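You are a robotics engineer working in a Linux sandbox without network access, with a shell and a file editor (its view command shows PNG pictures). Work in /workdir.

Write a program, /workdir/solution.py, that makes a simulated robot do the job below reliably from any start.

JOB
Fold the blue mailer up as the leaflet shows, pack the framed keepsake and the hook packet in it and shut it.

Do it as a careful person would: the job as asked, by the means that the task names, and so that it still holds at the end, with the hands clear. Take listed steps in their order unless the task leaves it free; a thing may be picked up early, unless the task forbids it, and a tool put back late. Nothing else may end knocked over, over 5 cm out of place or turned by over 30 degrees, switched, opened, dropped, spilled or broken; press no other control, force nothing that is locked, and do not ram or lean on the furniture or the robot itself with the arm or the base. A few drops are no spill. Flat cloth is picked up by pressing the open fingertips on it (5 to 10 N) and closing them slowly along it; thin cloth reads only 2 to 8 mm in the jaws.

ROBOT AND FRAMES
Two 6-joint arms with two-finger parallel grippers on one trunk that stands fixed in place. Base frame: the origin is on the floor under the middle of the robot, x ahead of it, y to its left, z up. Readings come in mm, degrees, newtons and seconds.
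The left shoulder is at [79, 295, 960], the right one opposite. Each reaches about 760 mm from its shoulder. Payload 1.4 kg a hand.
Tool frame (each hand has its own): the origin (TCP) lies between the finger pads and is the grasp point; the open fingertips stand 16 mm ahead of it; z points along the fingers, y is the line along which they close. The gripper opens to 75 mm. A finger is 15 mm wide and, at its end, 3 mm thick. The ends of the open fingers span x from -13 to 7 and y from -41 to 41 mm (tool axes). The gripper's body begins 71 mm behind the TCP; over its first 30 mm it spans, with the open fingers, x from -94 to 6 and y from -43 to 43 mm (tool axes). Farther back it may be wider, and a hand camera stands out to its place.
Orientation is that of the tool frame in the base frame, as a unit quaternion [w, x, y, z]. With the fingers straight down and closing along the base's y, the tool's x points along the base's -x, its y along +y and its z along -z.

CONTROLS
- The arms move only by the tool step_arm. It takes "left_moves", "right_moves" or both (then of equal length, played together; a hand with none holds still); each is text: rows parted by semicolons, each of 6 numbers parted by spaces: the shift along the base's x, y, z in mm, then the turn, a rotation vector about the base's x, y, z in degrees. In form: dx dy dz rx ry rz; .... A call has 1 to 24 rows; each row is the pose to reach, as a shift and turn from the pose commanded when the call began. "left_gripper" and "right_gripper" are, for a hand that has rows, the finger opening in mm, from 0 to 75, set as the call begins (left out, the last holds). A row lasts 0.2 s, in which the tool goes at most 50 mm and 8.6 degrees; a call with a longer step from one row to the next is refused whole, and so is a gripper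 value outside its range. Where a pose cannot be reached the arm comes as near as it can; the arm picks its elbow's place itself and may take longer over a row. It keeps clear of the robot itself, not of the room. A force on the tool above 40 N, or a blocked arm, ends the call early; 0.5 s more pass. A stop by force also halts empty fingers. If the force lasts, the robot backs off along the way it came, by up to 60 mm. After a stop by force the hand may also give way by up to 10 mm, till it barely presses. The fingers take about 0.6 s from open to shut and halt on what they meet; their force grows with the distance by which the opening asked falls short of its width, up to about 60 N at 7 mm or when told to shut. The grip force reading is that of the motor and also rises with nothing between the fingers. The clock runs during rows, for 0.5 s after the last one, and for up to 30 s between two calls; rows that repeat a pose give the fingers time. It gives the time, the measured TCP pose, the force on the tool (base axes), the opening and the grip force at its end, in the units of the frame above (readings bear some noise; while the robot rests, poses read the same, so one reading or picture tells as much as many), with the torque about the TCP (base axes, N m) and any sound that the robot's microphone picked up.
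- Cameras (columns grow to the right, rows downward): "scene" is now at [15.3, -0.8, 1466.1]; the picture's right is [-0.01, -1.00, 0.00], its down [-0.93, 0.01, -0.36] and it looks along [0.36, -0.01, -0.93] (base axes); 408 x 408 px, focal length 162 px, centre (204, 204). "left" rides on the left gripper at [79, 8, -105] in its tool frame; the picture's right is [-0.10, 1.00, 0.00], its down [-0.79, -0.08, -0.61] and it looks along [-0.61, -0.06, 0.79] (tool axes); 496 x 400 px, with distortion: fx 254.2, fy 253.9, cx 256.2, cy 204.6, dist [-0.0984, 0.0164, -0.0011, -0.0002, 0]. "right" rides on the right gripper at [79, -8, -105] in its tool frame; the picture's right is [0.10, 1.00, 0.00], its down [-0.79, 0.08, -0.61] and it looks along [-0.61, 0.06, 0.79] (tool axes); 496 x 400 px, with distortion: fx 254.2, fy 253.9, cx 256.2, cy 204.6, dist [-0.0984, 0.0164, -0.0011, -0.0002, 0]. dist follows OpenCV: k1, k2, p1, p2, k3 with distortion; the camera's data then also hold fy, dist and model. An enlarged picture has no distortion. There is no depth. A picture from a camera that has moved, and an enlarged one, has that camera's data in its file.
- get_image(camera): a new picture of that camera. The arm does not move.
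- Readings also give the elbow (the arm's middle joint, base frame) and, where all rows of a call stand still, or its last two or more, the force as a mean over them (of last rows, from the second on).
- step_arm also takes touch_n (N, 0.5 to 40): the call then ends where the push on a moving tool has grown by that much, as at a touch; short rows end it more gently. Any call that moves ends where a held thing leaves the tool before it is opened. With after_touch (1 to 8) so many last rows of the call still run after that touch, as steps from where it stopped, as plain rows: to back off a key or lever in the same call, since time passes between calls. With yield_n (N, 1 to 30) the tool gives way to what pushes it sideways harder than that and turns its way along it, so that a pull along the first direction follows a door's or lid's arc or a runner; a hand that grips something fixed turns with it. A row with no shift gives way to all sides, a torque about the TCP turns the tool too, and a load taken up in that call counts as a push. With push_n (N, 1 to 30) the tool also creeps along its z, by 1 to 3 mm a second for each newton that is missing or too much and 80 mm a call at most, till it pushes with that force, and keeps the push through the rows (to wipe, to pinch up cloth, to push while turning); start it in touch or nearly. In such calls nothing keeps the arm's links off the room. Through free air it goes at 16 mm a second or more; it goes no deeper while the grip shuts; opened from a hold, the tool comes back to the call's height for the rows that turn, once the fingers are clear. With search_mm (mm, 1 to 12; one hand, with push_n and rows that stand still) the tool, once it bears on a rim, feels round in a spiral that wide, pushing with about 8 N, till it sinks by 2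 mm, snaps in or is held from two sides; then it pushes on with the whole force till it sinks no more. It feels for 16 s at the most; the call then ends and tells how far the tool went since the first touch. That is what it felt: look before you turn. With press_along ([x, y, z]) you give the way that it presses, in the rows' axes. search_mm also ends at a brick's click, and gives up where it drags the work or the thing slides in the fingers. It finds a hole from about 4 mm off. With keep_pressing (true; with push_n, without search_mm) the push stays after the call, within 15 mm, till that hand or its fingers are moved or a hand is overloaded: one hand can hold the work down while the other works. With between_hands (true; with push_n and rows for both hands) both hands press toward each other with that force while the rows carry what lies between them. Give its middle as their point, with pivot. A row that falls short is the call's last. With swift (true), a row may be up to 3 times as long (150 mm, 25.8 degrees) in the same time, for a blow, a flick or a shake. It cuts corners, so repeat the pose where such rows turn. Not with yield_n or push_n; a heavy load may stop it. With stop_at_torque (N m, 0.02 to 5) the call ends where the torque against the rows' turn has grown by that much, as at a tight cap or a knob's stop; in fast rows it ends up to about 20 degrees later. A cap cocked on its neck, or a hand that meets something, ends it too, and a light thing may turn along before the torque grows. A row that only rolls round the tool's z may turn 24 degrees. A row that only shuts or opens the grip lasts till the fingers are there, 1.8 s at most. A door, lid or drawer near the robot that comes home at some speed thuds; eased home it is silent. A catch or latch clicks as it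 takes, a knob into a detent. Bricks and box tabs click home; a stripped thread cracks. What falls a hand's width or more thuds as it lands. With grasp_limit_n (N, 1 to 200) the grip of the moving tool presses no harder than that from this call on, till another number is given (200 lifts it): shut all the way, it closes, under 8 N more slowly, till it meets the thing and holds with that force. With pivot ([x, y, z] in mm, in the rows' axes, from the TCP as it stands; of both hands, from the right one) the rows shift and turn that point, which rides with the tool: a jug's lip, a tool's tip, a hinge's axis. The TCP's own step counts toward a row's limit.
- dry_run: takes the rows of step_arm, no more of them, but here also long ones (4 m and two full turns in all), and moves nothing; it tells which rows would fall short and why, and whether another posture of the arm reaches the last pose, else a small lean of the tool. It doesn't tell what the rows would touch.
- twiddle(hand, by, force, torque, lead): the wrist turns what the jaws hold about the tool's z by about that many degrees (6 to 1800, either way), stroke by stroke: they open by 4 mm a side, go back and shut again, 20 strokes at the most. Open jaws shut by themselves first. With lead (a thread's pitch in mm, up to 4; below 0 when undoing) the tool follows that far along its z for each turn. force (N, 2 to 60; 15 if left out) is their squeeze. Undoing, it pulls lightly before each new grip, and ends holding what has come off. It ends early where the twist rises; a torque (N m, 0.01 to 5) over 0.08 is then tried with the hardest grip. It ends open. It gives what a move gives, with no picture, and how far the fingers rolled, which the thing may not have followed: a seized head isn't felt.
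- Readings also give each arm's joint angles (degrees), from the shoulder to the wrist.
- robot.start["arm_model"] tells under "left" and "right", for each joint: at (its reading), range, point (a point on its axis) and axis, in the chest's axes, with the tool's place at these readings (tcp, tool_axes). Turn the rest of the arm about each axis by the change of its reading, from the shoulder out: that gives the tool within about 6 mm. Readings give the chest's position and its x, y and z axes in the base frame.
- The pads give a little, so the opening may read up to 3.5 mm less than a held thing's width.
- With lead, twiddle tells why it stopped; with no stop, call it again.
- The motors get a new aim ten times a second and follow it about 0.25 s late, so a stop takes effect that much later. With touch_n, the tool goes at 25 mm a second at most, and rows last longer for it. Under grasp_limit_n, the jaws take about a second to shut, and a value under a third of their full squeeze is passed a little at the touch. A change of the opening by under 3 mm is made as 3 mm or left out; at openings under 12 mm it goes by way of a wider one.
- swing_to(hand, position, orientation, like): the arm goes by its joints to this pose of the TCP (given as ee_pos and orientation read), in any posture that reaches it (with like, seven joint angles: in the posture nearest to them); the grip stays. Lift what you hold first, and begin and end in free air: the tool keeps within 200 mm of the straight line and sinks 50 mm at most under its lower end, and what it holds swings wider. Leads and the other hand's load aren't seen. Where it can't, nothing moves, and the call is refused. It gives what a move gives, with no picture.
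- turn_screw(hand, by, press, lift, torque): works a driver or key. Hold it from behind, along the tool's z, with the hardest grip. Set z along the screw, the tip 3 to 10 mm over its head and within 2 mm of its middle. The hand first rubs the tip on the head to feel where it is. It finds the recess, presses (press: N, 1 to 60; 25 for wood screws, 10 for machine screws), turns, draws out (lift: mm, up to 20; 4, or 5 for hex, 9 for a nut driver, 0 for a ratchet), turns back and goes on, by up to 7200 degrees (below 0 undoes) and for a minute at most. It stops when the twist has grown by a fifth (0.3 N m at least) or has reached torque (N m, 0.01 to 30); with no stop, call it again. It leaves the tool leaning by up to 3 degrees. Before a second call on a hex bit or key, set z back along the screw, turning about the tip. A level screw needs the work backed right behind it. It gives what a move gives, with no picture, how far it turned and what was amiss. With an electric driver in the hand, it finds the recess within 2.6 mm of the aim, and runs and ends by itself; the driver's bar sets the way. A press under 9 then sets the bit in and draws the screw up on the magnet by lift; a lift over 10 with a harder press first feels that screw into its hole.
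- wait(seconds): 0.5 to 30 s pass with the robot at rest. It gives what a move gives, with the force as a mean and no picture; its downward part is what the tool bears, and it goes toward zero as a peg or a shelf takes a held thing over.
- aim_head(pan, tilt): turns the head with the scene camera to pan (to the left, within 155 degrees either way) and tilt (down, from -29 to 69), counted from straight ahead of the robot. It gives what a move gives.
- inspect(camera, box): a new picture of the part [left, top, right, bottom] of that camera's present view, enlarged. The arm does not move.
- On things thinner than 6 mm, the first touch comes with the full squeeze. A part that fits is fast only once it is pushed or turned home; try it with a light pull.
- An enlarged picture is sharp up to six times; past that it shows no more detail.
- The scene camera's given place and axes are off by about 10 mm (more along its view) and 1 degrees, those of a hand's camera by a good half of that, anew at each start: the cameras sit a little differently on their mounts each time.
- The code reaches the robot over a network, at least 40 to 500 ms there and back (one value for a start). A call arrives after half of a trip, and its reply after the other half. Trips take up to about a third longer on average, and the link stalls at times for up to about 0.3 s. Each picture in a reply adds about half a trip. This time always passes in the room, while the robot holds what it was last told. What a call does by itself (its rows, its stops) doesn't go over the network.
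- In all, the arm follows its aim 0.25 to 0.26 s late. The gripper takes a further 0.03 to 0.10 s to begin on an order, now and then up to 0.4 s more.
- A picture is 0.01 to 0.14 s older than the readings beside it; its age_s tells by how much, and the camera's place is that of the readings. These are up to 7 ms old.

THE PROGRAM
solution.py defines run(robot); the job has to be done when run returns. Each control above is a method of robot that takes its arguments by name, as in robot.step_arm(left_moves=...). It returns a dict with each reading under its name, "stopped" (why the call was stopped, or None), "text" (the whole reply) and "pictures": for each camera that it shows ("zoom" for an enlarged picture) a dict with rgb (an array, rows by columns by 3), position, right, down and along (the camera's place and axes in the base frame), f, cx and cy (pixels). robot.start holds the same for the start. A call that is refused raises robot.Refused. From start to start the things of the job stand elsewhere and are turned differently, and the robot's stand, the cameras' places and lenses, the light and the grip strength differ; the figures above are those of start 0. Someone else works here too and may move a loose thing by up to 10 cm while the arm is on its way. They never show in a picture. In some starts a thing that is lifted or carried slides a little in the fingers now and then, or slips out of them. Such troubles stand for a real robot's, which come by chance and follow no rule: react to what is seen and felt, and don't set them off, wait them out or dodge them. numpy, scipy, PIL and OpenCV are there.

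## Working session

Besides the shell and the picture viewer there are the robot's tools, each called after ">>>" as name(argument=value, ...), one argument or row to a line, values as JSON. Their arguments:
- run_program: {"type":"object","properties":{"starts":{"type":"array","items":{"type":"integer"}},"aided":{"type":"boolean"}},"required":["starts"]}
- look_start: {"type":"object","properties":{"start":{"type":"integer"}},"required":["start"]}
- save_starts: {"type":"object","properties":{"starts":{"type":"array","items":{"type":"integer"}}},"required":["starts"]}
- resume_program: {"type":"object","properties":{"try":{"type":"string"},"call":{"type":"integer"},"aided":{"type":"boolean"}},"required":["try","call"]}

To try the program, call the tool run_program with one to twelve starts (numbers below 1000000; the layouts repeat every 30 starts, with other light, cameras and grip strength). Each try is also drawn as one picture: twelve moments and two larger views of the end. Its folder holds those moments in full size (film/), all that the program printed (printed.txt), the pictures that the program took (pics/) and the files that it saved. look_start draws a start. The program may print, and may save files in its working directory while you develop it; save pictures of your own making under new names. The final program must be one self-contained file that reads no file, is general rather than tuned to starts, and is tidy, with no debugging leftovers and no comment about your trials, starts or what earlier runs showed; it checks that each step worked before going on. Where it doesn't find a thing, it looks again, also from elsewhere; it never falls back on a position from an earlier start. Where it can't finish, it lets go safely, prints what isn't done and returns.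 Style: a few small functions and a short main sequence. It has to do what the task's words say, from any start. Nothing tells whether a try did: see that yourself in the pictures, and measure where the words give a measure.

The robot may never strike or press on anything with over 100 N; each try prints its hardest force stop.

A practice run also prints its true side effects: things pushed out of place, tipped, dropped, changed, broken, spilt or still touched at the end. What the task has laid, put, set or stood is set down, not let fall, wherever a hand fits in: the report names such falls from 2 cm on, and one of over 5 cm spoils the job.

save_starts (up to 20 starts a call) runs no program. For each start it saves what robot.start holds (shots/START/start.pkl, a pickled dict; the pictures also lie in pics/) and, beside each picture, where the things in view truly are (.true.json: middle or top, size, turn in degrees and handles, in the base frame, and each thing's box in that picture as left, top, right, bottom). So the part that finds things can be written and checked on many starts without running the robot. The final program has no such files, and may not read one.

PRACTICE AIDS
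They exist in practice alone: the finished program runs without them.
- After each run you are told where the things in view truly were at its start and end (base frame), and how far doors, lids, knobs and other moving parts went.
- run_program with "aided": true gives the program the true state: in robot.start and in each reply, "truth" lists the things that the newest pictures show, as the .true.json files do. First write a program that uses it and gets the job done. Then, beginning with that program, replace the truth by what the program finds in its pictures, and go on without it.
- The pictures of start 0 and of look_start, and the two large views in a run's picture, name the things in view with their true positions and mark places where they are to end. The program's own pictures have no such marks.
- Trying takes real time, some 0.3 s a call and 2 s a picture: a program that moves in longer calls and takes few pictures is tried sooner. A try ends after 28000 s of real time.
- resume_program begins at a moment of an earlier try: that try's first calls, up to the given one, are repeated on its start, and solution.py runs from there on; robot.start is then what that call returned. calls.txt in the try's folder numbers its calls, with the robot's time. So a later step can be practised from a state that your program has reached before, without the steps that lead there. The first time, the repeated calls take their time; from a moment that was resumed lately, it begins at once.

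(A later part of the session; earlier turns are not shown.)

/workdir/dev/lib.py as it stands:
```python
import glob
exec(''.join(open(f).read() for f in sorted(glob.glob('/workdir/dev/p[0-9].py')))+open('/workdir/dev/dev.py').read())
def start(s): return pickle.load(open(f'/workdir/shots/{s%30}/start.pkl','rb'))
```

```bash
cd /workdir/dev; cat p0.py p1.py p2.py
```

```text
"""Fold the blue roll-end mailer, pack the keepsake and the hook packet, and shut the lid.

Lengths are in mm, angles in degrees, forces in N.  The mailer's own frame has its origin on the table under the middle
of the floor panel, u (x) toward the lid and v (y) to the left.
"""
import re

import cv2
import numpy as np
from scipy import ndimage, stats
from scipy.optimize import least_squares, minimize
from scipy.spatial.transform import Rotation

TABLE = 740.0
SIDES = {'left': 1, 'right': -1}
DOWN = np.diag([-1.0, 1.0, -1.0])
TIP = np.array([-1.0, 0.0, 16.0])


class GiveUp(Exception):
    """The job cannot be finished."""


class Mishap(Exception):
    """A step went wrong and has to be begun again."""


# ---------------------------------------------------------------- geometry

def rot(x=0.0, y=0.0, z=0.0):
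    return cv2.Rodrigues(np.radians(np.array([x, y, z], float)))[0]


def turn_of(R):
    return Rotation.from_matrix(R).as_rotvec(degrees=True)


def pose(R=np.eye(3), p=(0, 0, 0)):
    T = np.eye(4)
    T[:3, :3], T[:3, 3] = R, p
    return T


def apply(T, points):
    return np.asarray(points, float) @ T[:3, :3].T + T[:3, 3]


def inv(T):
    return pose(T[:3, :3].T, -T[:3, :3].T @ T[:3, 3])


def about(point, axis, angle):
    R = rot(*np.multiply(axis, angle))
    return pose(R, point - R @ point)


def flat_pose(x, y, yaw):
    return pose(rot(z=yaw), (x, y, TABLE))


def place_of(T):
    """x, y and yaw of a pose."""
    return np.r_[T[:2, 3], np.degrees(np.arctan2(T[1, 0], T[0, 0]))]


def nudge(x):
    """A small pose change from three shifts and three turns."""
    return pose(rot(*x[3:6]), x[:3])


def square(R):
    U, _, V = np.linalg.svd(R)
    return U @ V


def unit(v):
    return np.asarray(v, float) / np.linalg.norm(v)


def sind(a):
    return np.sin(np.radians(a))


def cosd(a):
    return np.cos(np.radians(a))


def between(A, B, t):
    """The tool pose a share t of the way from A to B, with the fingertips on a straight line."""
    R = rot(*turn_of(B[:3, :3] @ A[:3, :3].T) * t) @ A[:3, :3]
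    return pose(R, (1 - t) * apply(A, TIP) + t * apply(B, TIP) - R @ TIP)


def gap(A, B):
    """Distance of the fingertips and angle between two tool poses."""
    return np.linalg.norm(apply(A, TIP) - apply(B, TIP)), np.linalg.norm(turn_of(A[:3, :3] @ B[:3, :3].T))


def read_pose(reading, side):
    w, x, y, z = reading[side + '_orientation']
    return pose(Rotation.from_quat([x, y, z, w]).as_matrix(), reading[side + '_ee_pos'])


# ---------------------------------------------------------------- arms

JOINTS = [0, 1, 3, 4, 5, 6]
LINK_KG = np.array([0, 1.47, 0.98, 0.47, 0.4, 0.7])
SAG = np.array([0, 0.075, 0.05, 0.2, 0.15, 0])            # degrees per N m of weight
PLAY = np.array([0, 0, 0, 0.12, 0.08, 0.2])               # degrees, taken up by the weight
STIFFNESS = np.array([1.4, 1.4, 1.4, 0.19, 0.19, 0.19])   # N m per degree
FRICTION = np.array([0.22, 0.2, 0.78, 0.7, 0.72, 0.65])   # degrees by which a moving joint trails
DRAG = np.array([0, 0.11, 0, 0, 0, 0])                    # and more of them per N m of weight
DROOP = np.array([0, -0.2, -0.1, 0, 0, 0])
SLOWNESS = np.array([0, 0, 0, 0.6, 0.6, 0.6])             # rows by which a joint lags behind the others
EASING = (1.25, 0.7, 0.35, 0.12, 0)                       # rows' worth of way that is left as a move slows down


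class Arm:
    """Kinematics of one arm: as the motors report it, and as calibrated."""

    def __init__(self, start, side):
        model = start['arm_model'][side]
        chest = pose(square(np.array(start['chest axes']).T), start['chest position'])
        self.side = side
        self.zero = np.array(model['at'])[JOINTS]
        self.low, self.high = np.array(model['range'])[JOINTS].T
        self.points = apply(chest, np.array(model['point'])[JOINTS])
        self.axes = np.array([chest[:3, :3] @ unit(model['axis'][j]) for j in JOINTS])
        self.tool = chest @ pose(square(np.array(model['tool_axes']).T), model['tcp'])
        self.offset, self.stand, self.mount = np.zeros(6), np.eye(4), np.eye(4)
        self.heading, self.surplus = np.zeros(6), np.zeros(6)
        self.q, self.command, self.goal, self.push = self.zero, self.tool, self.tool, np.zeros(6)
        self.opening, self.command_known = start[side + '_opening'], True

    def chain(self, q):
        """Nominal tool pose, and a point on and the direction of each joint axis."""
        T, points, axes = np.eye(4), [], []
        for point, axis, angle in zip(self.points, self.axes, q - self.zero):
            points.append(apply(T, point))
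            axes.append(T[:3, :3] @ axis)
            T = T @ about(point, axis, angle)
        return T @ self.tool, np.array(points), np.array(axes)

    def weight(self, q):
        """The torque of the arm's own weight on each joint."""
        T, p, axes = self.chain(q)
        centres = np.array([p[0], (p[1] + p[2]) / 2, (p[2] + p[3]) / 2, p[4], p[5], apply(T, (-40, 0, -85))])
        lever = np.array([LINK_KG[j:] @ (centres[j:] - p[j]) for j in range(6)])
        return (axes * np.cross(lever, (0, 0, -9.81e-3))).sum(1)

    def sag(self, q):
        torque = self.weight(q)
        return SAG * torque + PLAY * np.tanh(torque / [0.03, 0.03, 0.03, 0.03, 0.03, 0.002])

    def true(self, q=None):
        q = self.q if q is None else q
        return self.stand @ self.chain(q + self.offset + self.sag(q))[0]

    def jacobian(self, q):
        """Nominal tool pose; fingertip shift (mm) and tool turn (degrees) per degree of each joint."""
        T, points, axes = self.chain(q)
        return T, np.vstack([np.radians(np.cross(axes, apply(T, TIP) - points)).T, axes.T])

    def nominal_joints(self, T, q, shift=0.0, margin=0.0):
        """Joint angles for a pose.  Out of reach, the fingertips keep their place and the orientation gives way."""
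        low, high = self.low + margin, self.high - margin
        low[2] += 8 * margin   # a straight elbow may flip over
        weight = np.array([1, 1, 1, 0.15, 0.15, 0.15])
        q = np.clip(q, low, high)
        for _ in range(60):
            A, J = self.jacobian(q + shift)
            error = weight * np.r_[apply(T, TIP) - apply(A, TIP), turn_of(T[:3, :3] @ A[:3, :3].T)]
            J = weight[:, None] * J
            for _ in range(3):
                step = np.linalg.solve(J.T @ J + (2e-4 + 3e-3 * np.linalg.norm(error)) * np.eye(6), J.T @ error)
                stuck = ((q <= low) & (step < 0)) | ((q >= high) & (step > 0))
                if not stuck.any():
                    break
                J[:, stuck] = 0
            size = np.abs(step).max()
            q = np.clip(q + step * min(1, 15 / (size + 1e-9)), low, high)
            if size < 0.01:
                break
        return q

    def joints_for(self, T, q=None):
        """Motor angles that put the true tool at T."""
        q = self.q if q is None else q
        for _ in range(2):
            q = self.nominal_joints(inv(self.stand) @ T, q, self.offset + self.sag(q), margin=3.0)
        return q

    def update(self, reading):
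        self.q = self.nominal_joints(read_pose(reading, self.side), np.array(reading[self.side + '_joint angles'])[JOINTS])
        self.opening = reading[self.side + '_opening']

    def lead(self, q):
        """Degrees by which each joint's command has to run ahead against its friction."""
        return self.heading * (FRICTION + DRAG * np.abs(self.weight(q))) + DROOP + self.surplus

    def make_up(self):
        """Add to the lead, for a short way, what the free arm has fallen short of its goal."""
        miss = self.joints_for(self.goal) - self.q
        self.surplus = np.clip(self.surplus + 0.8 * miss * (miss * self.heading > 0), -1.2, 1.2)

    def lack(self):
        """The further force at the fingertips that would bring them to their goal."""
        J = self.jacobian(self.q)[1][:3]
        softness = np.degrees(J / STIFFNESS @ J.T) / 1000
        return np.linalg.solve(softness + 0.3 * np.eye(3), apply(self.goal, TIP) - apply(self.true(), TIP))

    def commands(self, path, push):
        """Poses to command so that the soft, sticky joints follow the path, with a force and moment at the fingertips."""
        joints, out = [self.q], []
        for T in path:
            joints.append(self.joints_for(T, joints[-1]))
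        last = self.q
        for q, ahead, force in zip(joints[1:], joints[2:] + joints[-1:], push):
            give = self.jacobian(q)[1].T @ np.r_[np.degrees(force[:3]), force[3:]] / 1000 * (1 / STIFFNESS + SAG)
            moving = np.abs(q - last) > 0.08
            self.surplus *= np.where(moving, (np.sign(q - last) == self.heading) * np.exp(-np.abs(q - last) / 6), 1)
            self.heading, last = np.where(moving, np.sign(q - last), self.heading), np.where(moving, q, last)
            q = q + give + self.lead(q) + SLOWNESS * (ahead - q)
            out.append(self.chain(np.clip(q, self.low + 0.3, self.high - 0.3))[0])
        return out

    def rows(self, poses):
        """The text that commands these poses."""
        moves = [np.r_[T[:3, 3] - self.command[:3, 3], turn_of(T[:3, :3] @ self.command[:3, :3].T)] for T in poses]
        return '; '.join(' '.join('%.3f' % x for x in move) for move in moves)


class Rig:
    """The robot: both arms, the cameras and what is known of the mailer."""

    def __init__(self, robot):
        self.robot = robot
        self.reading = robot.start
        self.arms = {side: Arm(robot.start, side) for side in SIDES}
        for arm in self.arms.values():
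            arm.update(robot.start)
            arm.command = arm.goal = read_pose(robot.start, arm.side)
        self.whole, self.head_fix = None, np.eye(4)   # the scene camera's full view and the correction of its pose
        self.edge, self.room = None, None             # the table's front edge and the map of free room on it
        self.box, self.angles = None, dict.fromkeys(PANELS, 0.0)
        self.clicks = 0
        self.taken_at = None                          # where the right hand picked up what it holds

    def call(self, name, **arguments):
        reply = getattr(self.robot, name)(**arguments)
        if 'left_ee_pos' in reply:
            self.reading = reply
            self.clicks += reply['text'].count('click')
            for arm in self.arms.values():
                arm.update(reply)
        return reply

    def send(self, commands, carrying=False, **options):
        """Play commanded poses, split into rows of a length that is allowed."""
        rows = {side: [] for side in commands}
        last = {side: self.arms[side].command for side in commands}
        for step in zip(*commands.values()):
            step = dict(zip(commands, step))
            sizes = [max(np.linalg.norm(T[:3, 3] - last[s][:3, 3]) / 44, gap(T, last[s])[1] / 8) for s, T in step.items()]
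            count = int(max(sizes)) + 1
            for side, T in step.items():
                rows[side] += [between(last[side], T, (i + 1) / count) for i in range(count)]
            last = step
        done, count = 0, len(rows[side])
        while done < count:
            for side, poses in rows.items():
                arm, poses = self.arms[side], poses[done:done + 24]
                options[side + '_moves'] = arm.rows(poses)
                arm.command = poses[-1]
            reply = self.call('step_arm', **options)
            if reply['stopped'] or 'out of reach' in reply['text']:
                row = re.search(r'row (\d+).*left the tool', reply['stopped'] or '')
                go_on = bool(row) and not carrying
                self.recover(SIDES if reply['stopped'] else rows, rows, go_on)
                if not go_on:
                    return False
                rest = {side: poses[min(done + int(row[1]), count - 1):] for side, poses in rows.items()}
                return self.send(rest, **{key: value for key, value in options.items() if not key.endswith('_moves')})
            done += 24
        return True

    def recover(self, sides, moving, go_on):
        """After a stop, make the places where the hands rest their commanded poses, and renew any pressure."""
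        pressing = {side: self.arms[side].command for side in sides if side not in moving and self.arms[side].push.any()}
        for side in sides:
            arm = self.arms[side]
            arm.command = read_pose(self.reading, side)
            if side in moving and not go_on:
                arm.goal, arm.push = arm.true(), np.zeros(6)
            try:
                self.call('swing_to', hand=side, position=self.reading[side + '_ee_pos'],
                          orientation=self.reading[side + '_orientation'], like=self.reading[side + '_joint angles'])
                arm.command_known = True
            except self.robot.Refused:
                arm.command_known = False
        if pressing:
            self.send({side: [between(self.arms[side].command, T, t) for t in np.linspace(0.1, 1, 10)]
                       for side, T in pressing.items()}, carrying=True)

    def move(self, left=None, right=None, pace=20, grip=None, push=None, hold=0, rows=1, ease=True, **options):
        """Take one or both tools through true poses, by at most `pace` mm a row.

        grip and push map a side to its finger opening and to the force that it is to exert.
        """
        ways = {side: way if isinstance(way, list) else [way]
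                for side, way in (('left', left), ('right', right)) if way is not None}
        for side, opening in (grip or {}).items():
            options[side + '_gripper'] = opening
            ways.setdefault(side, [self.arms[side].goal])
        legs = max(len(way) for way in ways.values())
        ways = {side: [self.arms[side].goal] + way + way[-1:] * (legs - len(way)) for side, way in ways.items()}
        counts = [int(max(max(d / pace, a / pace * 5) for d, a in (gap(w[i], w[i + 1]) for w in ways.values()))) + 1
                  for i in range(legs)]
        counts[-1] += max(0, rows - sum(counts))
        shares = [np.arange(1, n + 1) / n for n in counts]
        if ease:
            shares[-1] = np.r_[shares[-1][:-2], [1 - rest / counts[-1] for rest in EASING if rest < counts[-1]]]
        commands = {}
        for side, way in ways.items():
            arm = self.arms[side]
            path = [between(way[i], way[i + 1], t) for i in range(legs) for t in shares[i]]
            force = np.r_[(push or {}).get(side, ()), np.zeros(6)][:6]
            commands[side] = arm.commands(path, np.linspace(np.r_[arm.push, 0, 0, 0][:6], force, len(path) + 1)[1:])
            commands[side] += commands[side][-1:] * hold
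            arm.goal, arm.push = way[-1], force
        return self.send(commands, **options)

    def force_through(self, side, stages, most=6, **options):
        """Follow stages of (pose, opening, expected force), correcting the force by what the fingertips are off."""
        arm, extra = self.arms[side], np.zeros(3)
        for T, opening, force in stages:
            self.move(grip={side: opening}, push={side: force + extra}, **{side: T}, **options)
            if gap(arm.true(), T)[0] > 24:
                raise Mishap(f'the {side} hand was held up')
            extra = np.clip(extra + 0.7 * arm.lack() * (1, 0.3, 1), -most, most)

    def settle(self, *sides, within=1.0):
        """Bring free hands right onto their goals."""
        self.call('wait', seconds=0.5)
        for _ in range(3):
            off = {side: arm.goal for side in sides for arm in [self.arms[side]] if gap(arm.true(), arm.goal)[0] > within}
            if not off:
                return
            for side in off:
                self.arms[side].make_up()
            self.move(hold=2, **off)

    def swing(self, **targets):
        """Go to joint angles in free air."""
        count = int(max(np.abs(q - self.arms[side].q).max() for side, q in targets.items()) / 7) + 1
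        commands = {}
        for side, q in targets.items():
            arm = self.arms[side]
            arm.heading, arm.surplus = np.sign(q - arm.q), np.zeros(6)
            commands[side] = [arm.chain(arm.q + (q - arm.q) * (i + 1) / count + arm.lead(q))[0] for i in range(count)]
            arm.goal = arm.true(q)
        self.send(commands)
        self.recover([side for side in targets if not self.arms[side].command_known], targets, False)


# ---------------------------------------------------------------- the mailer

CARD = 2.8


def mirrored(half):
    """Close an outline given for the left half of the blank."""
    return half + [(u, -v) for u, v in reversed(half)]


def blank_panels():
    """name -> (parent panel, point on the crease, crease axis, outline in the flat blank)."""
    notch = [(-121.5 + 10.5 * cosd(a), 10.5 * sind(a)) for a in (15, 45, 90)]
    corner = [(276.5 + 20 * sind(a), 67 + 20 * cosd(a)) for a in (0, 30, 60, 90)]
    panels = {'floor': (None, (0, 0), (0, 0), mirrored([(-61.5, 103.2), (61.5, 103.2)])),
              'front': ('floor', (-61.5, 0), (0, 1), mirrored(notch + [(-121.5, 100), (-61.5, 100)])),
              'back': ('floor', (61.5, 0), (0, -1), mirrored([(61.5, 100), (122.5, 100)])),
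              'lid': ('back', (122.5, 0), (0, -1), mirrored([(122.5, 92), (242.5, 92)])),
              'tuck': ('lid', (242.5, 0), (0, -1), mirrored([(242.5, 87)] + corner))}
    ear = [(64, 100), (64, 152), (68.5, 157), (103.5, 157), (118, 131), (119.5, 100)]
    wing = [(124.5, 92), (126, 101), (134, 114), (147, 126), (175, 143.5), (217, 143.5), (235.5, 92)]
    paired = {'front ear': ('front', 100, [(-u, v) for u, v in ear]),
              'back ear': ('back', 100, ear),
              'outer': ('floor', 103.2, [(-62, 103.2), (-62, 164.3), (62, 164.3), (62, 103.2)]),
              'rim': ('outer', 164.3, [(-58, 164.3), (-58, 171), (58, 171), (58, 164.3)]),
              'inner': ('rim', 171, [(-58, 171), (-55, 229.8), (55, 229.8), (58, 171)]),
              'wing': ('lid', 92, wing)}
    for side, s in SIDES.items():
        for name, (parent, at, outline) in paired.items():
            parent = f'{side} {parent}' if parent in paired else parent
            panels[f'{side} {name}'] = (parent, (0, s * at), (s, 0), [(u, s * v) for u, v in outline])
    return panels


PANELS = blank_panels()
SLOTS = [[(t * u, s * v) for u, v in ((19, 94.5), (45, 94.5), (45, 99), (19, 99))] for s in (1, -1) for t in (1, -1)]


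def panel_frames(box, angles):
    """name -> transform from flat-blank coordinates (z = 0 in the middle of the card) to the base frame."""
    frames = {}
    for name, (parent, at, axis, _) in PANELS.items():
        if parent is None:
            frames[name] = box @ pose(p=(0, 0, CARD / 2))
        else:
            frames[name] = frames[parent] @ about(np.array([*at, 0.0]), (*axis, 0), angles.get(name, 0))
    return frames


def mailer_corners(box, angles):
    return np.vstack([apply(frame, [(u, v, 0) for u, v in PANELS[name][3]]) for name, frame in panel_frames(box, angles).items()])


def blank_mask(per_mm, reach=340, yaw=0):
    """The flat blank drawn from above, rows along x and columns along y, the floor panel in the middle."""
    mask = np.zeros((int(2 * reach * per_mm),) * 2, np.uint8)
    for outline, value in [(panel[3], 1) for panel in PANELS.values()] + [(slot, 0) for slot in SLOTS]:
        points = (np.array(outline) @ rot(z=yaw)[:2, :2].T + reach) * per_mm
        cv2.fillPoly(mask, [np.round(points[:, ::-1] * 16).astype(np.int32)], value, shift=4)
    return mask


def outline_field():
    """A function that gives the signed distance of points from the flat blank's outline."""
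    mask = blank_mask(4)
    field = ((ndimage.distance_transform_edt(1 - mask) - ndimage.distance_transform_edt(mask)) / 4 + 0.12).astype(np.float32)
    return lambda p: ndimage.map_coordinates(field, (p[:, :2].T + 340) * 4, order=1, mode='nearest', output=float)
```

```bash
cd /workdir/dev; cat p4.py; cat dev.py e40.py e70.py mk.sh fin.sh c.sh; cat tools/sl.py
```

```text
# ---------------------------------------------------------------- tracking the mailer

def cut_edges(name):
    """For each side of a panel's outline, whether it is a cut edge (brown) rather than a crease."""
    outline = np.array(PANELS[name][3], float)
    ends = np.stack([outline, np.roll(outline, -1, 0)])
    creases = [(at, axis) for other, (parent, at, axis, _) in PANELS.items() if parent and name in (other, parent)]
    return ~np.any([(np.abs((ends - at) @ (-axis[1], axis[0])) < 0.1).all(0) for at, axis in creases], axis=0)


CUTS = {name: cut_edges(name) for name in PANELS}
TRAVEL = {'front': (0, 115), 'back': (0, 115), 'ear': (-20, 115), 'outer': (0, 95), 'rim': (0, 100), 'inner': (0, 105),
          'wing': (-15, 115), 'lid': (-20, 30), 'tuck': (-10, 100)}


def creases(*names):
    """name -> the range of angles in which that crease is sought."""
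    return {name: TRAVEL[name.split()[-1]] for name in names}


def draw_mailer(view, box, angles):
    """What the view would show of the mailer: 1 on its blue faces, 0 on its cut edges and around it."""
    canvas, drawn = np.zeros(2 * np.array(view.rgb.shape[:2]), np.uint8), []
    for name, frame in panel_frames(box, angles).items():
        outline = np.array(PANELS[name][3], float)
        up = np.sign((view.pose[:3, 3] - frame[:3, 3]) @ frame[:3, 2]) * CARD / 2
        corners = apply(frame, [np.c_[outline, np.full(len(outline), z)] for z in (up, -up)])
        drawn.append((corners[..., 2].mean(), name, np.round((view.project(corners) * 2 + 0.5) * 8).astype(np.int32)))
    for _, name, (near, far) in sorted(drawn, key=lambda item: item[0]):
        sides = np.stack([near, np.roll(near, -1, 0), np.roll(far, -1, 0), far], axis=1)
        for side, cut in zip(sides, CUTS[name]):
            cv2.fillConvexPoly(canvas, side, 0 if cut else 255, shift=3)
        cv2.fillPoly(canvas, [near], 255, shift=3)
    return cv2.resize(canvas, view.rgb.shape[1::-1], interpolation=cv2.INTER_AREA).astype(np.float32) / 255


def arm_mask(rig, view):
    """1 where an arm may be in the view."""
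    def block(low, high):
        return np.array(np.meshgrid(*zip(low, high))).reshape(3, -1).T

    mask, ball = np.zeros(view.rgb.shape[:2], np.uint8), np.vstack([np.eye(3), -np.eye(3), block((-0.6,) * 3, (0.6,) * 3)])
    for arm in rig.arms.values():
        T, (_, joints, axes), wide = arm.true(), arm.chain(arm.q), arm.opening / 2
        parts = [np.vstack([joints[a] + 66 * ball, joints[b] + 66 * ball]) for a, b in ((1, 2), (2, 3), (3, 5))]
        parts.append(np.vstack([joints[4] + 50 * ball, joints[4] + SIDES[arm.side] * 45 * axes[4] + 50 * ball]))
        parts += [apply(T, np.vstack(blocks)) for blocks in (
            [block((-14, -wide - 7, 19), (11, wide + 7, 19)), block((-98, -wide - 32, -60), (12, wide + 32, -60))],
            [block((-102, -max(52, wide + 32), -60), (16, max(52, wide + 32), -125)), (-44, 0, -200) + 45 * ball],
            [(87, 0, -115) + 36 * ball, (-20, 0, -150) + 20 * ball])]
        for part in parts:
            cv2.fillConvexPoly(mask, cv2.convexHull(np.round(view.project(part)).astype(np.int32)), 1)
    return mask


def blueness(view):
    """From 0 on the table to 1 on the mailer, whatever the light's colour."""
    smooth = cv2.GaussianBlur(view.rgb.astype(np.float32), (0, 0), 0.6)
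    ratio = (smooth[..., 2] - smooth[..., 0]) / (smooth[..., 2] + smooth[..., 0] + 10)
    light = smooth[..., 1] > np.percentile(smooth[..., 1], 70)
    table, card = np.median(ratio[light]), np.percentile(ratio, 95)
    return np.clip((ratio - table) / max(card - table, 0.3) * 2 - 0.25, 0, 1)


def fit_mailer(view, hidden, box, angles, free):
    """Fit the mailer's place and the angles of the free creases to a view.

    Returns its pose, the angles, and the share of its picture that is left unexplained.
    """
    seen = blueness(view)
    patches = cv2.morphologyEx((seen > 0.5).astype(np.uint8), cv2.MORPH_CLOSE, np.ones((7, 7)))
    holes = cv2.dilate((ndimage.binary_fill_holes(patches | hidden) > (patches | hidden)).astype(np.uint8), np.ones((3, 3)))
    known = (1 - (hidden | holes)).astype(np.float32)
    limits = np.array([(-150, 150), (-150, 150), (-90, 90), *free.values()], float).T
    steps = np.r_[1, 1, 0.5, np.full(len(free), 1.5)]
    guess = x = np.clip([0, 0, 0] + [angles.get(name, 0) for name in free], *limits)

    def state(x):
        return box @ pose(rot(z=x[2]), (*x[:2], 0)), {**angles, **dict(zip(free, x[3:]))}

    def error(x, blur):
        every = max(2, int(blur))
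        return cv2.GaussianBlur((draw_mailer(view, *state(x)) - seen) * known, (0, 0), blur)[::every, ::every].ravel()

    def refine(x, blur, count):
        for _ in range(4):
            now = error(x, blur)
            J = np.array([error(x + d, blur) - error(x - d, blur) for d in np.diag(steps)[:count]]) / 2
            weighted, stay = J / (1 + (now / 0.6) ** 2), np.where(np.arange(count) < 3, 1e-4, 0.02 / blur ** 2)
            change = np.linalg.solve(weighted @ J.T + np.diag(stay), -weighted @ now - stay * ((x - guess) / steps)[:count])
            x = np.clip(x + np.r_[np.clip(change, -12, 12), np.zeros(len(x) - count)] * steps, *limits)
            if np.abs(change).max() < 0.2:
                break
        return x

    def scan(x):
        for i in range(3, len(x)):
            tries = [np.r_[x[:i], angle, x[i + 1:]] for angle in np.r_[x[i], np.arange(*limits[:, i], 3)]]
            x = min(tries, key=lambda y: (error(y, 1.5) ** 2).sum() + 0.01 * abs(y[i] - guess[i]))
        return x

    x = refine(refine(x, 10, 3), 4, 3)
    for blur in (3, 1.2):
        x = refine(scan(x), blur, len(x))
    drawn = draw_mailer(view, *state(x))
    near = cv2.dilate(drawn, np.ones((41, 41))) * known
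    wrong = cv2.morphologyEx((np.abs(drawn - seen) * near > 0.6).astype(np.uint8), cv2.MORPH_OPEN, np.ones((5, 5)))
    return *state(x), wrong.sum() / max((drawn * known).sum(), 1)


def search_mailer(view, hidden, box, angles):
    """The pose round about the known one at which the mailer would cover most of the blue in a view."""
    score = (2 * blueness(view) - 1) * (1 - hidden)
    poses = [box @ pose(rot(z=yaw), (u, v, 0)) for u in range(-140, 141, 35) for v in range(-140, 141, 35) for yaw in range(-45, 46, 15)]
    return max(poses, key=lambda T: (draw_mailer(view, T, angles) * score).sum())


def look(rig, free, *outcomes, hands_away=True):
    """Find the mailer's place and the angles of its free creases anew; outcomes are likely new angles."""
    if hands_away:
        park(rig)
    guesses = [{**rig.angles, **outcome} for outcome in (*outcomes, {}) if set(outcome) <= set(free)]
    corners, fits = np.vstack([mailer_corners(rig.box, angles) for angles in guesses]), []
    for wide in (False, True):
        view = head_view(rig, corners, 170 if wide else 45)
        hidden = arm_mask(rig, view)
        for angles in guesses:
            box = search_mailer(view, hidden, rig.box, angles) if wide else rig.box
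            fits.append(fit_mailer(view, hidden, box, angles, free))
            if fits[-1][2] < 0.004:
                break
        box, angles, unexplained = min(fits, key=lambda fit: fit[2])
        if unexplained < 0.025:
            break
    if unexplained > 0.15:
        raise GiveUp('keeping sight of the mailer')
    rig.box, rig.angles = box, angles
    if wide:
        rig.box, rig.angles, _ = fit_mailer(view := head_view(rig, mailer_corners(box, angles), 45), arm_mask(rig, view), box, angles, free)


def confirm(rig, within=7):
    """With a hand about to touch the mailer, make sure that it is still where it was seen."""
    view = head_view(rig, mailer_corners(rig.box, rig.angles), 45)
    box, _, unexplained = fit_mailer(view, arm_mask(rig, view), rig.box, rig.angles, {})
    if (np.abs(place_of(inv(rig.box) @ box)) > (within, within, within / 2)).any() or unexplained > 0.2:
        raise Mishap('the mailer is no longer where it was')


# ---------------------------------------------------------------- the table

MAP_CORNER, MAP_SIZE, MAP_STEP = np.array([120, -620]), (800, 1240), 4


def tints(view):
    """Redness, blueness and brightness of each pixel, as logarithms, relative to the bare table."""
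    logs = np.log(cv2.GaussianBlur(view.rgb.astype(np.float32), (0, 0), 0.8) + 4)
    spots = np.round(view.project(np.mgrid[250:700:8, -420:400:8, TABLE:TABLE + 1].reshape(3, -1).T)).astype(int)
    samples = logs[tuple(spots[((spots >= 0) & (spots < logs.shape[1::-1])).all(1)].T[::-1])]
    paleness = samples.min(1)
    logs -= np.median(samples[paleness >= np.percentile(paleness, 75)], axis=0)
    return logs[..., 0] - logs[..., 1], logs[..., 2] - logs[..., 1], logs[..., 1]


def survey(rig):
    """Find the table's front edge, and map how far each place on it is from anything but the mailer."""
    view = head_view(rig, [(200, y, TABLE) for y in (-480, 480)], 20)
    red, blue, bright = tints(view)
    bare = (np.abs(red) < 0.09) & (np.abs(blue) < 0.13) & (bright > -0.6)
    mailer = cv2.dilate(draw_mailer(view, rig.box, rig.angles), np.ones((11, 11))) > 0.5
    bare, covered = (view.from_above(mask.astype(np.uint8), MAP_CORNER, MAP_SIZE, 1 / MAP_STEP, TABLE)
                     for mask in (bare, mailer | (arm_mask(rig, view) > 0)))
    firsts = np.argmax(cv2.erode(bare & ~covered, np.ones((12, 1)), anchor=(0, 0)), axis=0)
    columns = [c for c in range(75, 260) if not covered[max(firsts[c] - 4, 0):firsts[c], c].any()]
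    slope, first = stats.theilslopes(firsts[columns], np.subtract(columns, 185), method='joint')[:2]
    free = bare | covered | (np.arange(len(bare))[:, None] < first + 5 + slope * (np.arange(bare.shape[1]) - 185))
    rig.edge = int(MAP_CORNER[0] + MAP_STEP * first)
    rig.room = MAP_STEP * ndimage.distance_transform_edt(cv2.morphologyEx(free, cv2.MORPH_CLOSE, np.ones((3, 3))))


def room_at(rig, points):
    return ndimage.map_coordinates(rig.room, ((np.asarray(points)[:, :2] - MAP_CORNER) / MAP_STEP).T, order=1, mode='nearest').min()


def best_place(rig, ideal):
    """The pose near the ideal x and y where the mailer stands safely on the table, with room to work round it."""
    corners = mailer_corners(np.eye(4), rig.angles)
    low = corners[corners[:, 2] < 30]
    border = np.vstack([(1 - t) * low + t * low[:, None] for t in (0, 0.25, 0.5)]).reshape(-1, 3)
    border = np.unique(np.round(border / 12) * 12, axis=0)
    hand_room = np.array([(u, low[:, 1].min() - 35, 0) for u in (-40, 0, 40)])

    def cost(place):
        on_way = min(room_at(rig, apply(flat_pose(*(place_of(rig.box) * (1 - t) + t * np.r_[place, 0])), border)) for t in (0.4, 0.7))
        there = room_at(rig, apply(flat_pose(*place, 0), np.vstack([border, hand_room])))
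        return (((place - ideal) / (20, 50)) ** 2).sum() + (max(0, 25 - there) / 4) ** 2 + (max(0, 6 - on_way) / 2) ** 2

    places = [np.array([x, y]) for x in range(max(340, rig.edge + 84), max(430, rig.edge + 100), 8) for y in range(20, 260, 12)]
    return flat_pose(*min(places, key=cost), 0)

# ======== development aids
import pickle, sys, time, os
np.set_printoptions(precision=1, suppress=True, linewidth=170)
class Tee:
    def __init__(s): s.f = open('out.txt', 'w')
    def write(s, x): s.f.write(x); s.f.flush()
    def flush(s): pass
NAMES = {'front wall': 'front', 'back wall': 'back', 'lid': 'lid', 'tuck flap': 'tuck'}
for _s in SIDES:
    NAMES.update({f'{_s} {a}': f'{_s} {b}' for a, b in (('front ear', 'front ear'), ('back ear', 'back ear'), ('outer wall', 'outer'), ('wall top', 'rim'), ('inner wall', 'inner'), ('lid wing', 'wing'))})
SHORT = {n: {'front': 'F', 'back': 'B', 'lid': 'L', 'tuck': 'T'}.get(n) or ''.join(w[0] for w in n.split()) for n in NAMES.values()}
class Dev:
    shown = {}; trace = (); states = {}; head = None
    n = 0; true = {}; truebox = None; things = {}; log = []; fresh = set(); views = []
_call = Rig.call
def dcall(self, name, **kw):
    r = _call(self, name, **kw); Dev.n += 1; Dev.rig = self
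    if r.get('sound') or r.get('sounds'): print('   SOUND', Dev.n, r.get('sound') or r.get('sounds'))
    if r.get('stopped'): print('   STOP', Dev.n, r['stopped'])
    elif name == 'step_arm':
        extra = [l for l in r['text'].split('\n') if l and not l.startswith(('t:', 'left_', 'right_', 'chest', 'head pan', 'left joints allow', 'right joints allow', 'stops so far'))]
        if extra: print('   NOTE', Dev.n, ' | '.join(extra)[:250])
    if r.get('truth'):
        Dev.fresh = set(); A = []; Q = []
        for t in r['truth']:
            n = t['name'].replace('blue mailer ', ''); Dev.things[n] = t
            if n in NAMES:
                Dev.true[NAMES[n]] = t['now']; Dev.fresh.add(NAMES[n])
        m = Dev.things.get('blue mailer')
        if m: Dev.truebox = flat_pose(*m['centre'][:2], m['yaw'] + 90)
    Dev.log.append((Dev.n, name, kw, {k: v for k, v in r.items() if k != 'pictures'}, {s: (a.q.copy(), a.command.copy(), a.goal.copy()) for s, a in self.arms.items()}))
    Dev.states[Dev.n] = pickle.dumps(({k: v for k, v in self.__dict__.items() if k not in ('robot', 'arms', 'reading', 'whole', 'room')}, {s: a.__dict__ for s, a in self.arms.items()}, Dev.n, Dev.true, Dev.things))
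    Dev.head = (self.whole.__dict__ if self.whole else None, self.room)
    if name == 'wait' and kw['seconds'] > 3: show(self, 'held', *near_hands(self))
    return r
Rig.call = dcall
def show(rig, tag='', *sides):
    m = Dev.things.get('blue mailer')
    s = '#%d %s | ' % (Dev.n, tag)
    if m:
        d = place_of(inv(rig.box) @ Dev.truebox @ getattr(rig, 'gauge', np.eye(4)))
        if np.abs(d).max() > 1.5: s += 'd(%d %d %d) ' % tuple(np.round(d))
        if m['tilt'] or m['centre'][2] > 742: s += 'tilt %d z %d ' % (m['tilt'], m['centre'][2] - 741)
        s += ' '.join('%s=%d%s' % (SHORT[n], round(a), '' if n in Dev.fresh else '?') for n in PANELS for a in [Dev.true.get(n, 0)] if abs(a - Dev.shown.get(n, 0)) >= 1.5 or (tag == '' and abs(a) >= 1.5))
        Dev.shown.update({n: a for n, a in Dev.true.items() if abs(a - Dev.shown.get(n, 0)) >= 1.5})
    for h in sides:
        a = rig.arms[h]; Bi = inv(rig.box)
        s += ' | %s %s e%s F%s o%.0f' % (h[0], apply(Bi @ a.true(), TIP), apply(Bi @ a.true(), TIP) - apply(Bi @ a.goal, TIP), np.round(Bi[:3, :3] @ rig.reading[h + '_ft_force']).astype(int), a.opening)
        if np.abs(a.push[:3]).max() > .5: s += ' p%s' % np.round(Bi[:3, :3] @ a.push[:3]).astype(int)
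    print(s)
def snap(rig, name, cam='scene', at=(30, 0, 30), radius=190):
    v = head_view(rig, apply(rig.box, at), radius) if cam == 'scene' else hand_view(rig, cam)
    cv2.imwrite(name + '.png', v.rgb[:, :, ::-1])
    pickle.dump((v.__dict__, rig.box, dict(Dev.true), Dev.truebox, {s: (a.true(), a.opening, a.q) for s, a in rig.arms.items()}), open(name + '.pkl', 'wb'))
    return v
def restore(robot, path, call=None):
    if call is None: st, arms, Dev.n, Dev.true, Dev.things = pickle.load(open('/workdir/runs/' + path, 'rb'))
    else:
        Dev.states, head = pickle.load(open('/workdir/runs/' + path + '/states.pkl', 'rb')); Dev.states = {k: v for k, v in Dev.states.items() if k <= call}
        st, arms, Dev.n, Dev.true, Dev.things = pickle.loads(Dev.states[call]); w = View.__new__(View); w.__dict__.update(head[0]); st.update(whole=w, room=head[1])
    rig = Dev.rig = Rig.__new__(Rig); rig.clicks = 0; rig.taken_at = None; rig.__dict__.update(st); rig.robot = robot; rig.reading = robot.start; rig.arms = {}
    for s, d in arms.items():
        a = Arm.__new__(Arm); a.__dict__.update(d); rig.arms[s] = a; a.__dict__.setdefault('surplus', np.zeros(6))
    m = Dev.things.get('blue mailer')
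    if m: Dev.truebox = flat_pose(*m['centre'][:2], m['yaw'] + 90)
    return rig
job = run
def run(robot):
    sys.stdout = Tee(); t = time.time()
    try: main(robot)
    except Exception:
        import traceback; traceback.print_exc(file=sys.stdout)
    finally:
        pickle.dump(Dev.log, open('log.pkl', 'wb')); pickle.dump((Dev.states, Dev.head), open('states.pkl', 'wb')); print('real %.0f s' % (time.time() - t))
_move = Rig.move
def dmove(self, *a, **kw):
    r = _move(self, *a, **kw)
    if Dev.trace: show(self, '.', *Dev.trace)
    return r
Rig.move = dmove
def sync(rig):
    if not hasattr(rig, 'gauge'): rig.gauge = inv(Dev.truebox) @ rig.box
    rig.box = Dev.truebox @ rig.gauge
    rig.angles.update({n: a for n, a in Dev.true.items()})

def seen(rig, view, box, angles, free, bad):
    """log a vision result against the truth"""
    t = Dev.truebox
    line = '#%d %s bad %.3f' % (Dev.n, 'confirm' if free is None else 'look', bad)
    d = place_of(inv(rig.box) @ box)
    if free is not None: line += ' at %s' % np.round(place_of(box)).astype(int)
    line += ' moved %s' % d
    if t is not None:
        if not hasattr(rig, 'gauge'): rig.gauge = inv(t) @ rig.box
        line += ' err %s' % place_of(inv(t @ rig.gauge) @ box)
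        if free is not None: line += ' | ' + ' '.join('%s=%d(%+d%s)' % (SHORT[n], round(angles[n]), round(angles[n] - Dev.true.get(n, 0)), '' if n in Dev.fresh else '?') for n in PANELS if n in free or abs(angles[n] - Dev.true.get(n, 0)) > 6)
    elif free: line += ' | ' + ' '.join('%s=%d' % (SHORT[n], round(angles[n])) for n in free)
    if free is not None or bad > 0.02 or (np.abs(d) > (3, 3, 1.5)).any(): print(line)
    name = 'v%03d' % Dev.n
    pickle.dump((view.__dict__, rig.box, dict(rig.angles), box, angles, free, dict(Dev.true), t, {s: a.__dict__ for s, a in rig.arms.items()}), open(name + '.pkl', 'wb'))
    im = view.rgb.copy(); im[cv2.Canny((draw_mailer(view, box, angles) * 255).astype(np.uint8), 100, 200) > 0] = (255, 0, 0)
    cv2.imwrite(name + '.png', im[:, :, ::-1])

def spotted(rig, view, name, found):
    t = Dev.things.get(name); line = '#%d %s %s' % (Dev.n, 'hand' if view.dist.any() else 'head', name.split()[1])
    im = view.rgb.copy()
    if found is None: line += ' NOT FOUND'
    else:
        line += ' %s z%d' % (place_of(found), found[2, 3]); a, b, c = GOODS[name]
        cv2.polylines(im, [np.round(view.project(apply(found, [(a/2, b/2, c), (-a/2, b/2, c), (-a/2, -b/2, c), (a/2, -b/2, c)]))).astype(np.int32)], True, (255, 0, 0))
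    if t: line += ' true %s %d tilt %s' % (t['centre'], (t['yaw'] + 90 * ('keep' in name)) % 180, t['tilt'])
    print(line); cv2.imwrite('g%03d.png' % Dev.n, im[:, :, ::-1])
    pickle.dump((view.__dict__, Dev.things, {s: a.__dict__ for s, a in rig.arms.items()}, rig.box), open('g%03d.pkl' % Dev.n, 'wb'))

def near_hands(rig):
    return [s for s, a in rig.arms.items() if rig.box is not None and np.linalg.norm(apply(inv(rig.box) @ a.true(), TIP)) < 260]
def hook(name, after=None, before=None):
    f = globals()[name]
    def g(*a, **kw):
        if before: before(*a, **kw)
        r = f(*a, **kw)
        if after: after(r, *a, **kw)
        return r
    globals()[name] = g
def _fitted(r, view, hidden, box, angles, free):
    caller = sys._getframe(2).f_code.co_name
    seen(Dev.rig, view, r[0], r[1], None if caller == 'confirm' else free, r[2])
hook('fit_mailer', _fitted)
hook('find_good', lambda r, view, name, *a: spotted(Dev.rig, view, name, r))
hook('fit_calibration', lambda r, rig, *a: (print('calibration share %.2f' % r, Dev.n, place_of(rig.box), *[x.offset for x in rig.arms.values()]), rig.__dict__.pop('gauge', 0)))
hook('survey', lambda r, rig: cv2.imwrite('room%d.png' % Dev.n, np.clip(rig.room * 2 + 60 * (rig.room > 0), 0, 255).astype(np.uint8)[::-1, ::-1]))
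hook('pinch', lambda r, rig, side: show(rig, 'pinch %.1f' % rig.arms[side].opening, side))
hook('pick', lambda r, rig, *a: show(rig, 'gripped', 'right'))
hook('roll_side', lambda r, rig, *a: show(rig, 'clicks %d' % rig.clicks))
for _n in ('slide', 'carry'):
    hook(_n, before=lambda rig, target: print('position', place_of(rig.box), '->', place_of(target), 'edge', rig.edge))
_achieve = achieve
def achieve(rig, what, step, *a, **kw):
    def logged(rig):
        print('==', what, Dev.n); step(rig)
    return _achieve(rig, what, logged, *a, **kw)
def main(robot): job(robot)
def main(robot):
    def off(r, c):
        l = [x[3] for x in pickle.load(open('/workdir/runs/' + r + '/log.pkl', 'rb'))[:c] if 't' in x[3]][-1]
        return abs(l['t'] - now)
    robot.start = {**robot.wait(seconds=0.5)}; now = robot.start['t']
    run_, call = min((('063_start240', 158), ('063_start263', 94), ('062_start217', 113)), key=lambda rc: off(*rc))
    rig = restore(robot, run_, call)
    look(rig, creases('front'), {'front': 25}); raise_front(rig); look(rig, creases('front'), {'front': 84})
#!/bin/bash
cd /workdir/dev; cat p[0-9].py dev.py "$@" > ../solution.py; python3 -m py_compile ../solution.py
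#!/bin/bash
cd /workdir/dev; cat p[0-9].py > ../solution.py; python3 -m py_compile ../solution.py; wc -l ../solution.py
#!/bin/bash
# c.sh RUN a b side [creases]: compact per-call trace
python3 /workdir/dev/tools/calls.py "$@" | sed -E "s/ +/ /g; s/step_arm //; s/\{[^}]*\} //; s/\[ /[/g; s/\.\]/]/g; s/\. / /g; s/rot \[[^]]*\] //; s/F \[[^]]*\] //; s/\.[0-9]//g; s/-0/0/g; s/ \]/]/g; s/([ep]) \[/\1[/g" | tr '\n' ';'; echo
exec(open('/workdir/dev/lib.py').read())
# per shut_lid: lid/tuck/opening over the squeezing stages
full = sys.argv[1] == '-v'
for d in sorted(sum([glob.glob('/workdir/runs/'+g) for g in sys.argv[1+full:]],[])):
    log=pickle.load(open(d+'/log.pkl','rb')); states,_=pickle.load(open(d+'/states.pkl','rb'))
    for i,(n,name,kw,r,arms) in enumerate(log):
        if name=='wait' and kw['seconds']==15:
            steps=[x for x in log[max(0,i-30):i] if x[1]=='step_arm' and 'left_moves' in x[2] and not x[3]['stopped']][-18:]
            out=[]
            for n2,_,kw2,r2,_ in (steps if full else steps[7:14]):
                st,ad,_,true,things=pickle.loads(states[n2])
                a=Arm.__new__(Arm); a.__dict__.update(ad['left']); Bi=inv(st['box'])
                e=apply(Bi@a.true(),TIP)-apply(Bi@a.goal,TIP); m=things['blue mailer']
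                b=place_of(Bi@flat_pose(*m['centre'][:2],m['yaw']+90)@st['gauge'])
                b_=Arm.__new__(Arm); b_.__dict__.update(ad['right']); er=apply(Bi@b_.true(),TIP)-apply(Bi@b_.goal,TIP)
                if full: print('  ',n2,'L%d T%d F%d o%d'%(true['lid'],true['tuck'],true['front'],r2['left_opening']),'e',np.round(e),'p',np.round(Bi[:3,:3]@a.push[:3],1),'box',np.round(b),'r',np.round(er))
                out.append('%d/%d(%d)'%(true['lid'],true['tuck'],b[0]))
            true=pickle.loads(states[n])[3]
            print(d.split('runs/')[1],n,' '.join(out),'->',round(true['lid']),round(true['tuck']))
```

```bash
cd /workdir/dev; python3 tools/sl.py '06[2-9]_*' '07*' 2>&1 | tail -60; python3 tools/sl.py -v '077_start295' | head -40
```

```text
062_start217 564 71/114(-1) 76/100(-1) 80/98(-1) 83/95(-1) 91/88(-1) 91/88(-1) 91/88(-1) -> 92 88
062_start218 597 52/115(1) 55/120(1) 60/120(1) 64/120(1) 68/120(1) 68/120(1) 69/119(1) -> 81 98
062_start218 628 71/101(-1) 71/101(-1) 71/101(-1) 71/101(-1) 71/101(-1) 71/101(-1) 91/88(-1) -> 92 88
062_start222 680 53/113(-1) 55/123(-1) 60/123(-1) 65/122(-1) 70/121(-1) 75/100(0) 81/97(0) -> 92 88
062_start223 509 52/108(0) 56/113(0) 61/112(0) 67/112(0) 73/111(0) 75/100(0) 78/98(0) -> 92 88
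062_start224 596 51/115(-2) 55/120(-2) 60/120(-2) 66/119(-2) 71/118(-2) 76/100(-1) 80/97(-2) -> 92 88
062_start226 578 55/100(-1) 58/107(-1) 63/104(3) 69/104(3) 73/101(5) 76/100(5) 79/98(5) -> 92 88
062_start227 522 51/115(3) 56/120(3) 61/119(3) 66/119(3) 71/118(3) 76/100(3) 79/98(3) -> 92 88
062_start228 595 50/117(-2) 53/121(-2) 58/120(-2) 63/120(-2) 69/119(-2) 74/101(-2) 79/98(-2) -> 92 88
062_start230 628 52/106(-2) 56/112(-2) 60/113(-2) 66/113(-2) 71/112(-2) 74/101(-2) 77/99(-2) -> 92 88
062_start232 567 51/115(-7) 55/120(-7) 58/126(-7) 63/126(-7) 69/124(-7) 75/100(-7) 79/98(-7) -> 92 88
062_start233 513 50/114(-1) 55/120(-1) 61/120(-1) 66/120(-1) 71/119(-1) 76/100(0) 80/98(0) -> 92 88
063_start241 630 51/111(3) 55/117(4) 60/117(4) 66/116(4) 71/116(4) 74/101(4) 79/98(4) -> 92 88
063_start242 588 52/115(0) 56/119(0) 61/119(0) 66/118(0) 72/117(0) 76/100(0) 80/97(0) -> 92 88
063_start243 593 51/112(-1) 56/117(-1) 60/115(-1) 65/113(-1) 71/113(-1) 74/101(0) 78/99(0) -> 92 88
063_start245 610 50/117(-2) 54/122(-2) 58/121(-2) 64/120(-2) 69/120(-2) 75/100(-2) 78/98(-2) -> 92 88
063_start246 530 51/109(-1) 51/121(-1) 56/121(-1) 62/120(-1) 67/120(-1) 71/102(0) 77/99(-1) -> 92 88
063_start248 568 49/118(-1) 55/122(-1) 60/122(-1) 65/121(-1) 70/120(-1) 76/100(-1) 80/97(-1) -> 92 88
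063_start249 600 51/113(-2) 55/118(-2) 60/118(-2) 65/117(-2) 70/116(-2) 77/100(-1) 79/98(-1) -> 92 88
063_start251 623 51/115(0) 55/117(0) 60/116(0) 65/115(0) 71/115(0) 75/100(0) 79/98(0) -> 92 88
063_start252 697 51/118(-3) 54/124(-3) 59/123(-3) 64/122(-3) 69/122(-3) 75/104(-2) 78/98(-2) -> 91 88
063_start263 500 45/120(-1) 49/125(-1) 54/125(-1) 59/124(-1) 65/123(-1) 73/101(-1) 78/99(-1) -> 92 88
063_start264 545 53/112(-4) 56/118(-4) 61/117(-4) 67/117(-4) 72/116(-2) 75/100(-1) 79/98(-1) -> 92 88
Traceback (most recent call last):
  File "/workdir/dev/tools/sl.py", line 5, in <module>
    log=pickle.load(open(d+'/log.pkl','rb')); states,_=pickle.load(open(d+'/states.pkl','rb'))
                    ~~~~^^^^^^^^^^^^^^^^^^^
FileNotFoundError: [Errno 2] No such file or directory: '/workdir/runs/070_start270/log.pkl'
   577 L2 T78 F89 o55 e [-2.  1.  1.] p [ 0.8  0.  -2.8] box [-3.  1. -0.] r [-4. -3. -2.]
   578 L7 T85 F89 o55 e [3. 1. 1.] p [ 1.3 -0.  -3.1] box [-3.  1. -0.] r [-4. -3. -2.]
   579 L17 T91 F89 o55 e [ 4. -0.  3.] p [ 1.6 -0.1 -3.3] box [-3.  1. -0.] r [-4. -3. -2.]
   580 L30 T91 F89 o56 e [-0. -0.  0.] p [ 1.8 -0.1 -3.7] box [-3.  1. -0.] r [-4. -3. -2.]
   581 L41 T91 F89 o56 e [-1.  1. -1.] p [ 2.4 -0.1 -3.5] box [-3.  1. -0.] r [-4. -3. -2.]
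   582 L50 T91 F89 o56 e [-1.  0. -0.] p [ 2.9 -0.2 -3.2] box [-3.  1. -0.] r [-4. -3. -2.]
   583 L53 T93 F89 o47 e [ 0.  1. -2.] p [ 3.3 -0.2 -3.3] box [ 1.  2. -1.] r [-3. -2. -2.]
   584 L58 T95 F89 o42 e [-3.  1. -3.] p [ 3.2 -0.2 -3. ] box [ 1.  3. -1.] r [-3. -2. -2.]
   585 L63 T92 F89 o38 e [-3.  3. -3.] p [ 3.4 -0.2 -2.8] box [ 6.  4. -2.] r [-1.  1. -1.]
   586 L67 T91 F89 o38 e [-3.  2. -3.] p [ 3.7 -0.2 -2.2] box [ 6.  4. -2.] r [-1.  1. -1.]
   587 L71 T88 F89 o38 e [3. 2. 1.] p [ 4.  -0.2 -1.6] box [11.  3. -4.] r [ 0.  2. -1.]
   588 L74 T85 F89 o38 e [4. 1. 3.] p [ 3.9 -0.3 -1.3] box [15.  3. -6.] r [ 0.  3. -1.]
   589 L82 T56 F89 o47 e [-7.  4. -8.] p [-1.  -0.  -3.9] box [15.  3. -6.] r [ 0.  3. -1.]
   590 L84 T56 F89 o58 e [-9.  7. -8.] p [-0.8 -0.  -3.9] box [15.  3. -6.] r [ 0.  3. -1.]
   591 L85 T54 F89 o75 e [-4.  8. -5.] p [-0.5 -0.  -4. ] box [15.  3. -6.] r [ 0.  3. -1.]
   592 L86 T47 F90 o74 e [-3.  8. -1.] p [-0.2 -0.  -6. ] box [15.  3. -6.] r [ 1.  3. -1.]
   593 L86 T44 F91 o74 e [-3.  8.  3.] p [ 0.3  0.  -9. ] box [15.  3. -6.] r [ 1.  3. -1.]
   594 L87 T38 F91 o74 e [-3.  8.  4.] p [  0.9   0.  -13. ] box [15.  3. -6.] r [ 1.  3. -1.]
077_start295 595 2/78(-2) 7/85(-2) 17/91(-2) 30/91(-2) 41/91(-2) 50/91(-2) 53/93(0) 58/95(0) 63/92(5) 67/91(5) 71/88(10) 74/85(14) 82/56(14) 84/56(14) 85/54(14) 86/47(14) 86/44(14) 87/38(14) -> 87 32
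   623 L60 T52 F90 o56 e [5. 2. 1.] p [ 2.9  0.  -1.3] box [-2.  2. -0.] r [-3. -3. -2.]
   624 L63 T52 F90 o56 e [4. 1. 1.] p [ 2.7 -0.1 -1.5] box [-2.  2. -0.] r [-3. -3. -2.]
   625 L64 T52 F90 o56 e [ 3.  1. -1.] p [ 2.5 -0.2 -1.6] box [-2.  2. -0.] r [-3. -3. -2.]
   626 L64 T52 F90 o56 e [ 2.  1. -0.] p [ 2.2 -0.3 -1.1] box [-2.  2. -0.] r [-4. -3. -2.]
   627 L64 T52 F90 o56 e [2. 1. 1.] p [ 2.1 -0.3 -0.9] box [-2.  2. -0.] r [-4. -3. -2.]
   628 L65 T52 F90 o56 e [1. 1. 1.] p [ 1.9 -0.4 -1. ] box [-2.  2. -0.] r [-4. -3. -2.]
   629 L67 T52 F90 o47 e [ 4. -1.  2.] p [ 2.2 -0.4 -1.1] box [ 0.  3. -0.] r [-3. -2. -2.]
   630 L72 T52 F90 o43 e [-0.  0. -1.] p [ 1.8 -0.4 -1.3] box [ 0.  3. -0.] r [-3. -2. -2.]
   631 L74 T52 F90 o39 e [-3.  1.  0.] p [ 1.6 -0.4 -1. ] box [ 1.  3. -1.] r [-3. -2. -2.]
   632 L79 T52 F90 o39 e [-3.  1. -1.] p [ 2.2 -0.4 -1.5] box [ 1.  3. -1.] r [-3. -2. -2.]
   633 L85 T52 F90 o39 e [-1.  1. -2.] p [ 2.7 -0.4 -1.4] box [ 1.  3. -1.] r [-3. -2. -2.]
   634 L87 T45 F90 o39 e [ 2. -5.  5.] p [ 2.8 -0.5 -1. ] box [ 3.  4. -1.] r [-2. -1. -2.]
   635 L83 T51 F90 o48 e [-12.   3. -11.] p [-1.  -0.  -3.9] box [ 3.  4. -1.] r [-2. -0. -2.]
   636 L85 T51 F90 o57 e [-12.   7. -10.] p [-0.8 -0.  -3.9] box [ 3.  4. -1.] r [-2. -0. -2.]
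   637 L86 T51 F90 o74 e [-6.  8. -6.] p [-0.5 -0.  -4. ] box [ 3.  4. -1.] r [-2. -0. -2.]
   638 L86 T48 F90 o74 e [-6.  8. -1.] p [-0.2 -0.  -6. ] box [ 3.  4. -1.] r [-2. -0. -2.]
   639 L86 T44 F90 o74 e [-6.  8.  3.] p [ 0.3  0.  -9. ] box [ 3.  4. -1.] r [-2. -0. -2.]
   640 L87 T38 F91 o74 e [-6.  8.  4.] p [  0.9   0.  -13. ] box [ 3.  4. -1.] r [-2. -0. -2.]
077_start295 641 60/52(-1) 63/52(-1) 64/52(-1) 64/52(-1) 64/52(-1) 65/52(-1) 67/52(0) 72/52(0) 74/52(1) 79/52(1) 85/52(1) 87/45(3) 83/51(3) 85/51(3) 86/51(3) 86/48(3) 86/44(3) 87/38(3) -> 87 34
   669 L61 T62 F90 o56 e [-2.  1.  0.] p [ 2.4  0.  -0.9] box [-2.  1.  0.] r [-2. -2. -1.]
   670 L62 T65 F90 o56 e [-2.  2. -1.] p [ 2.9 -0.  -1.4] box [-2.  1.  0.] r [-2. -2. -1.]
```

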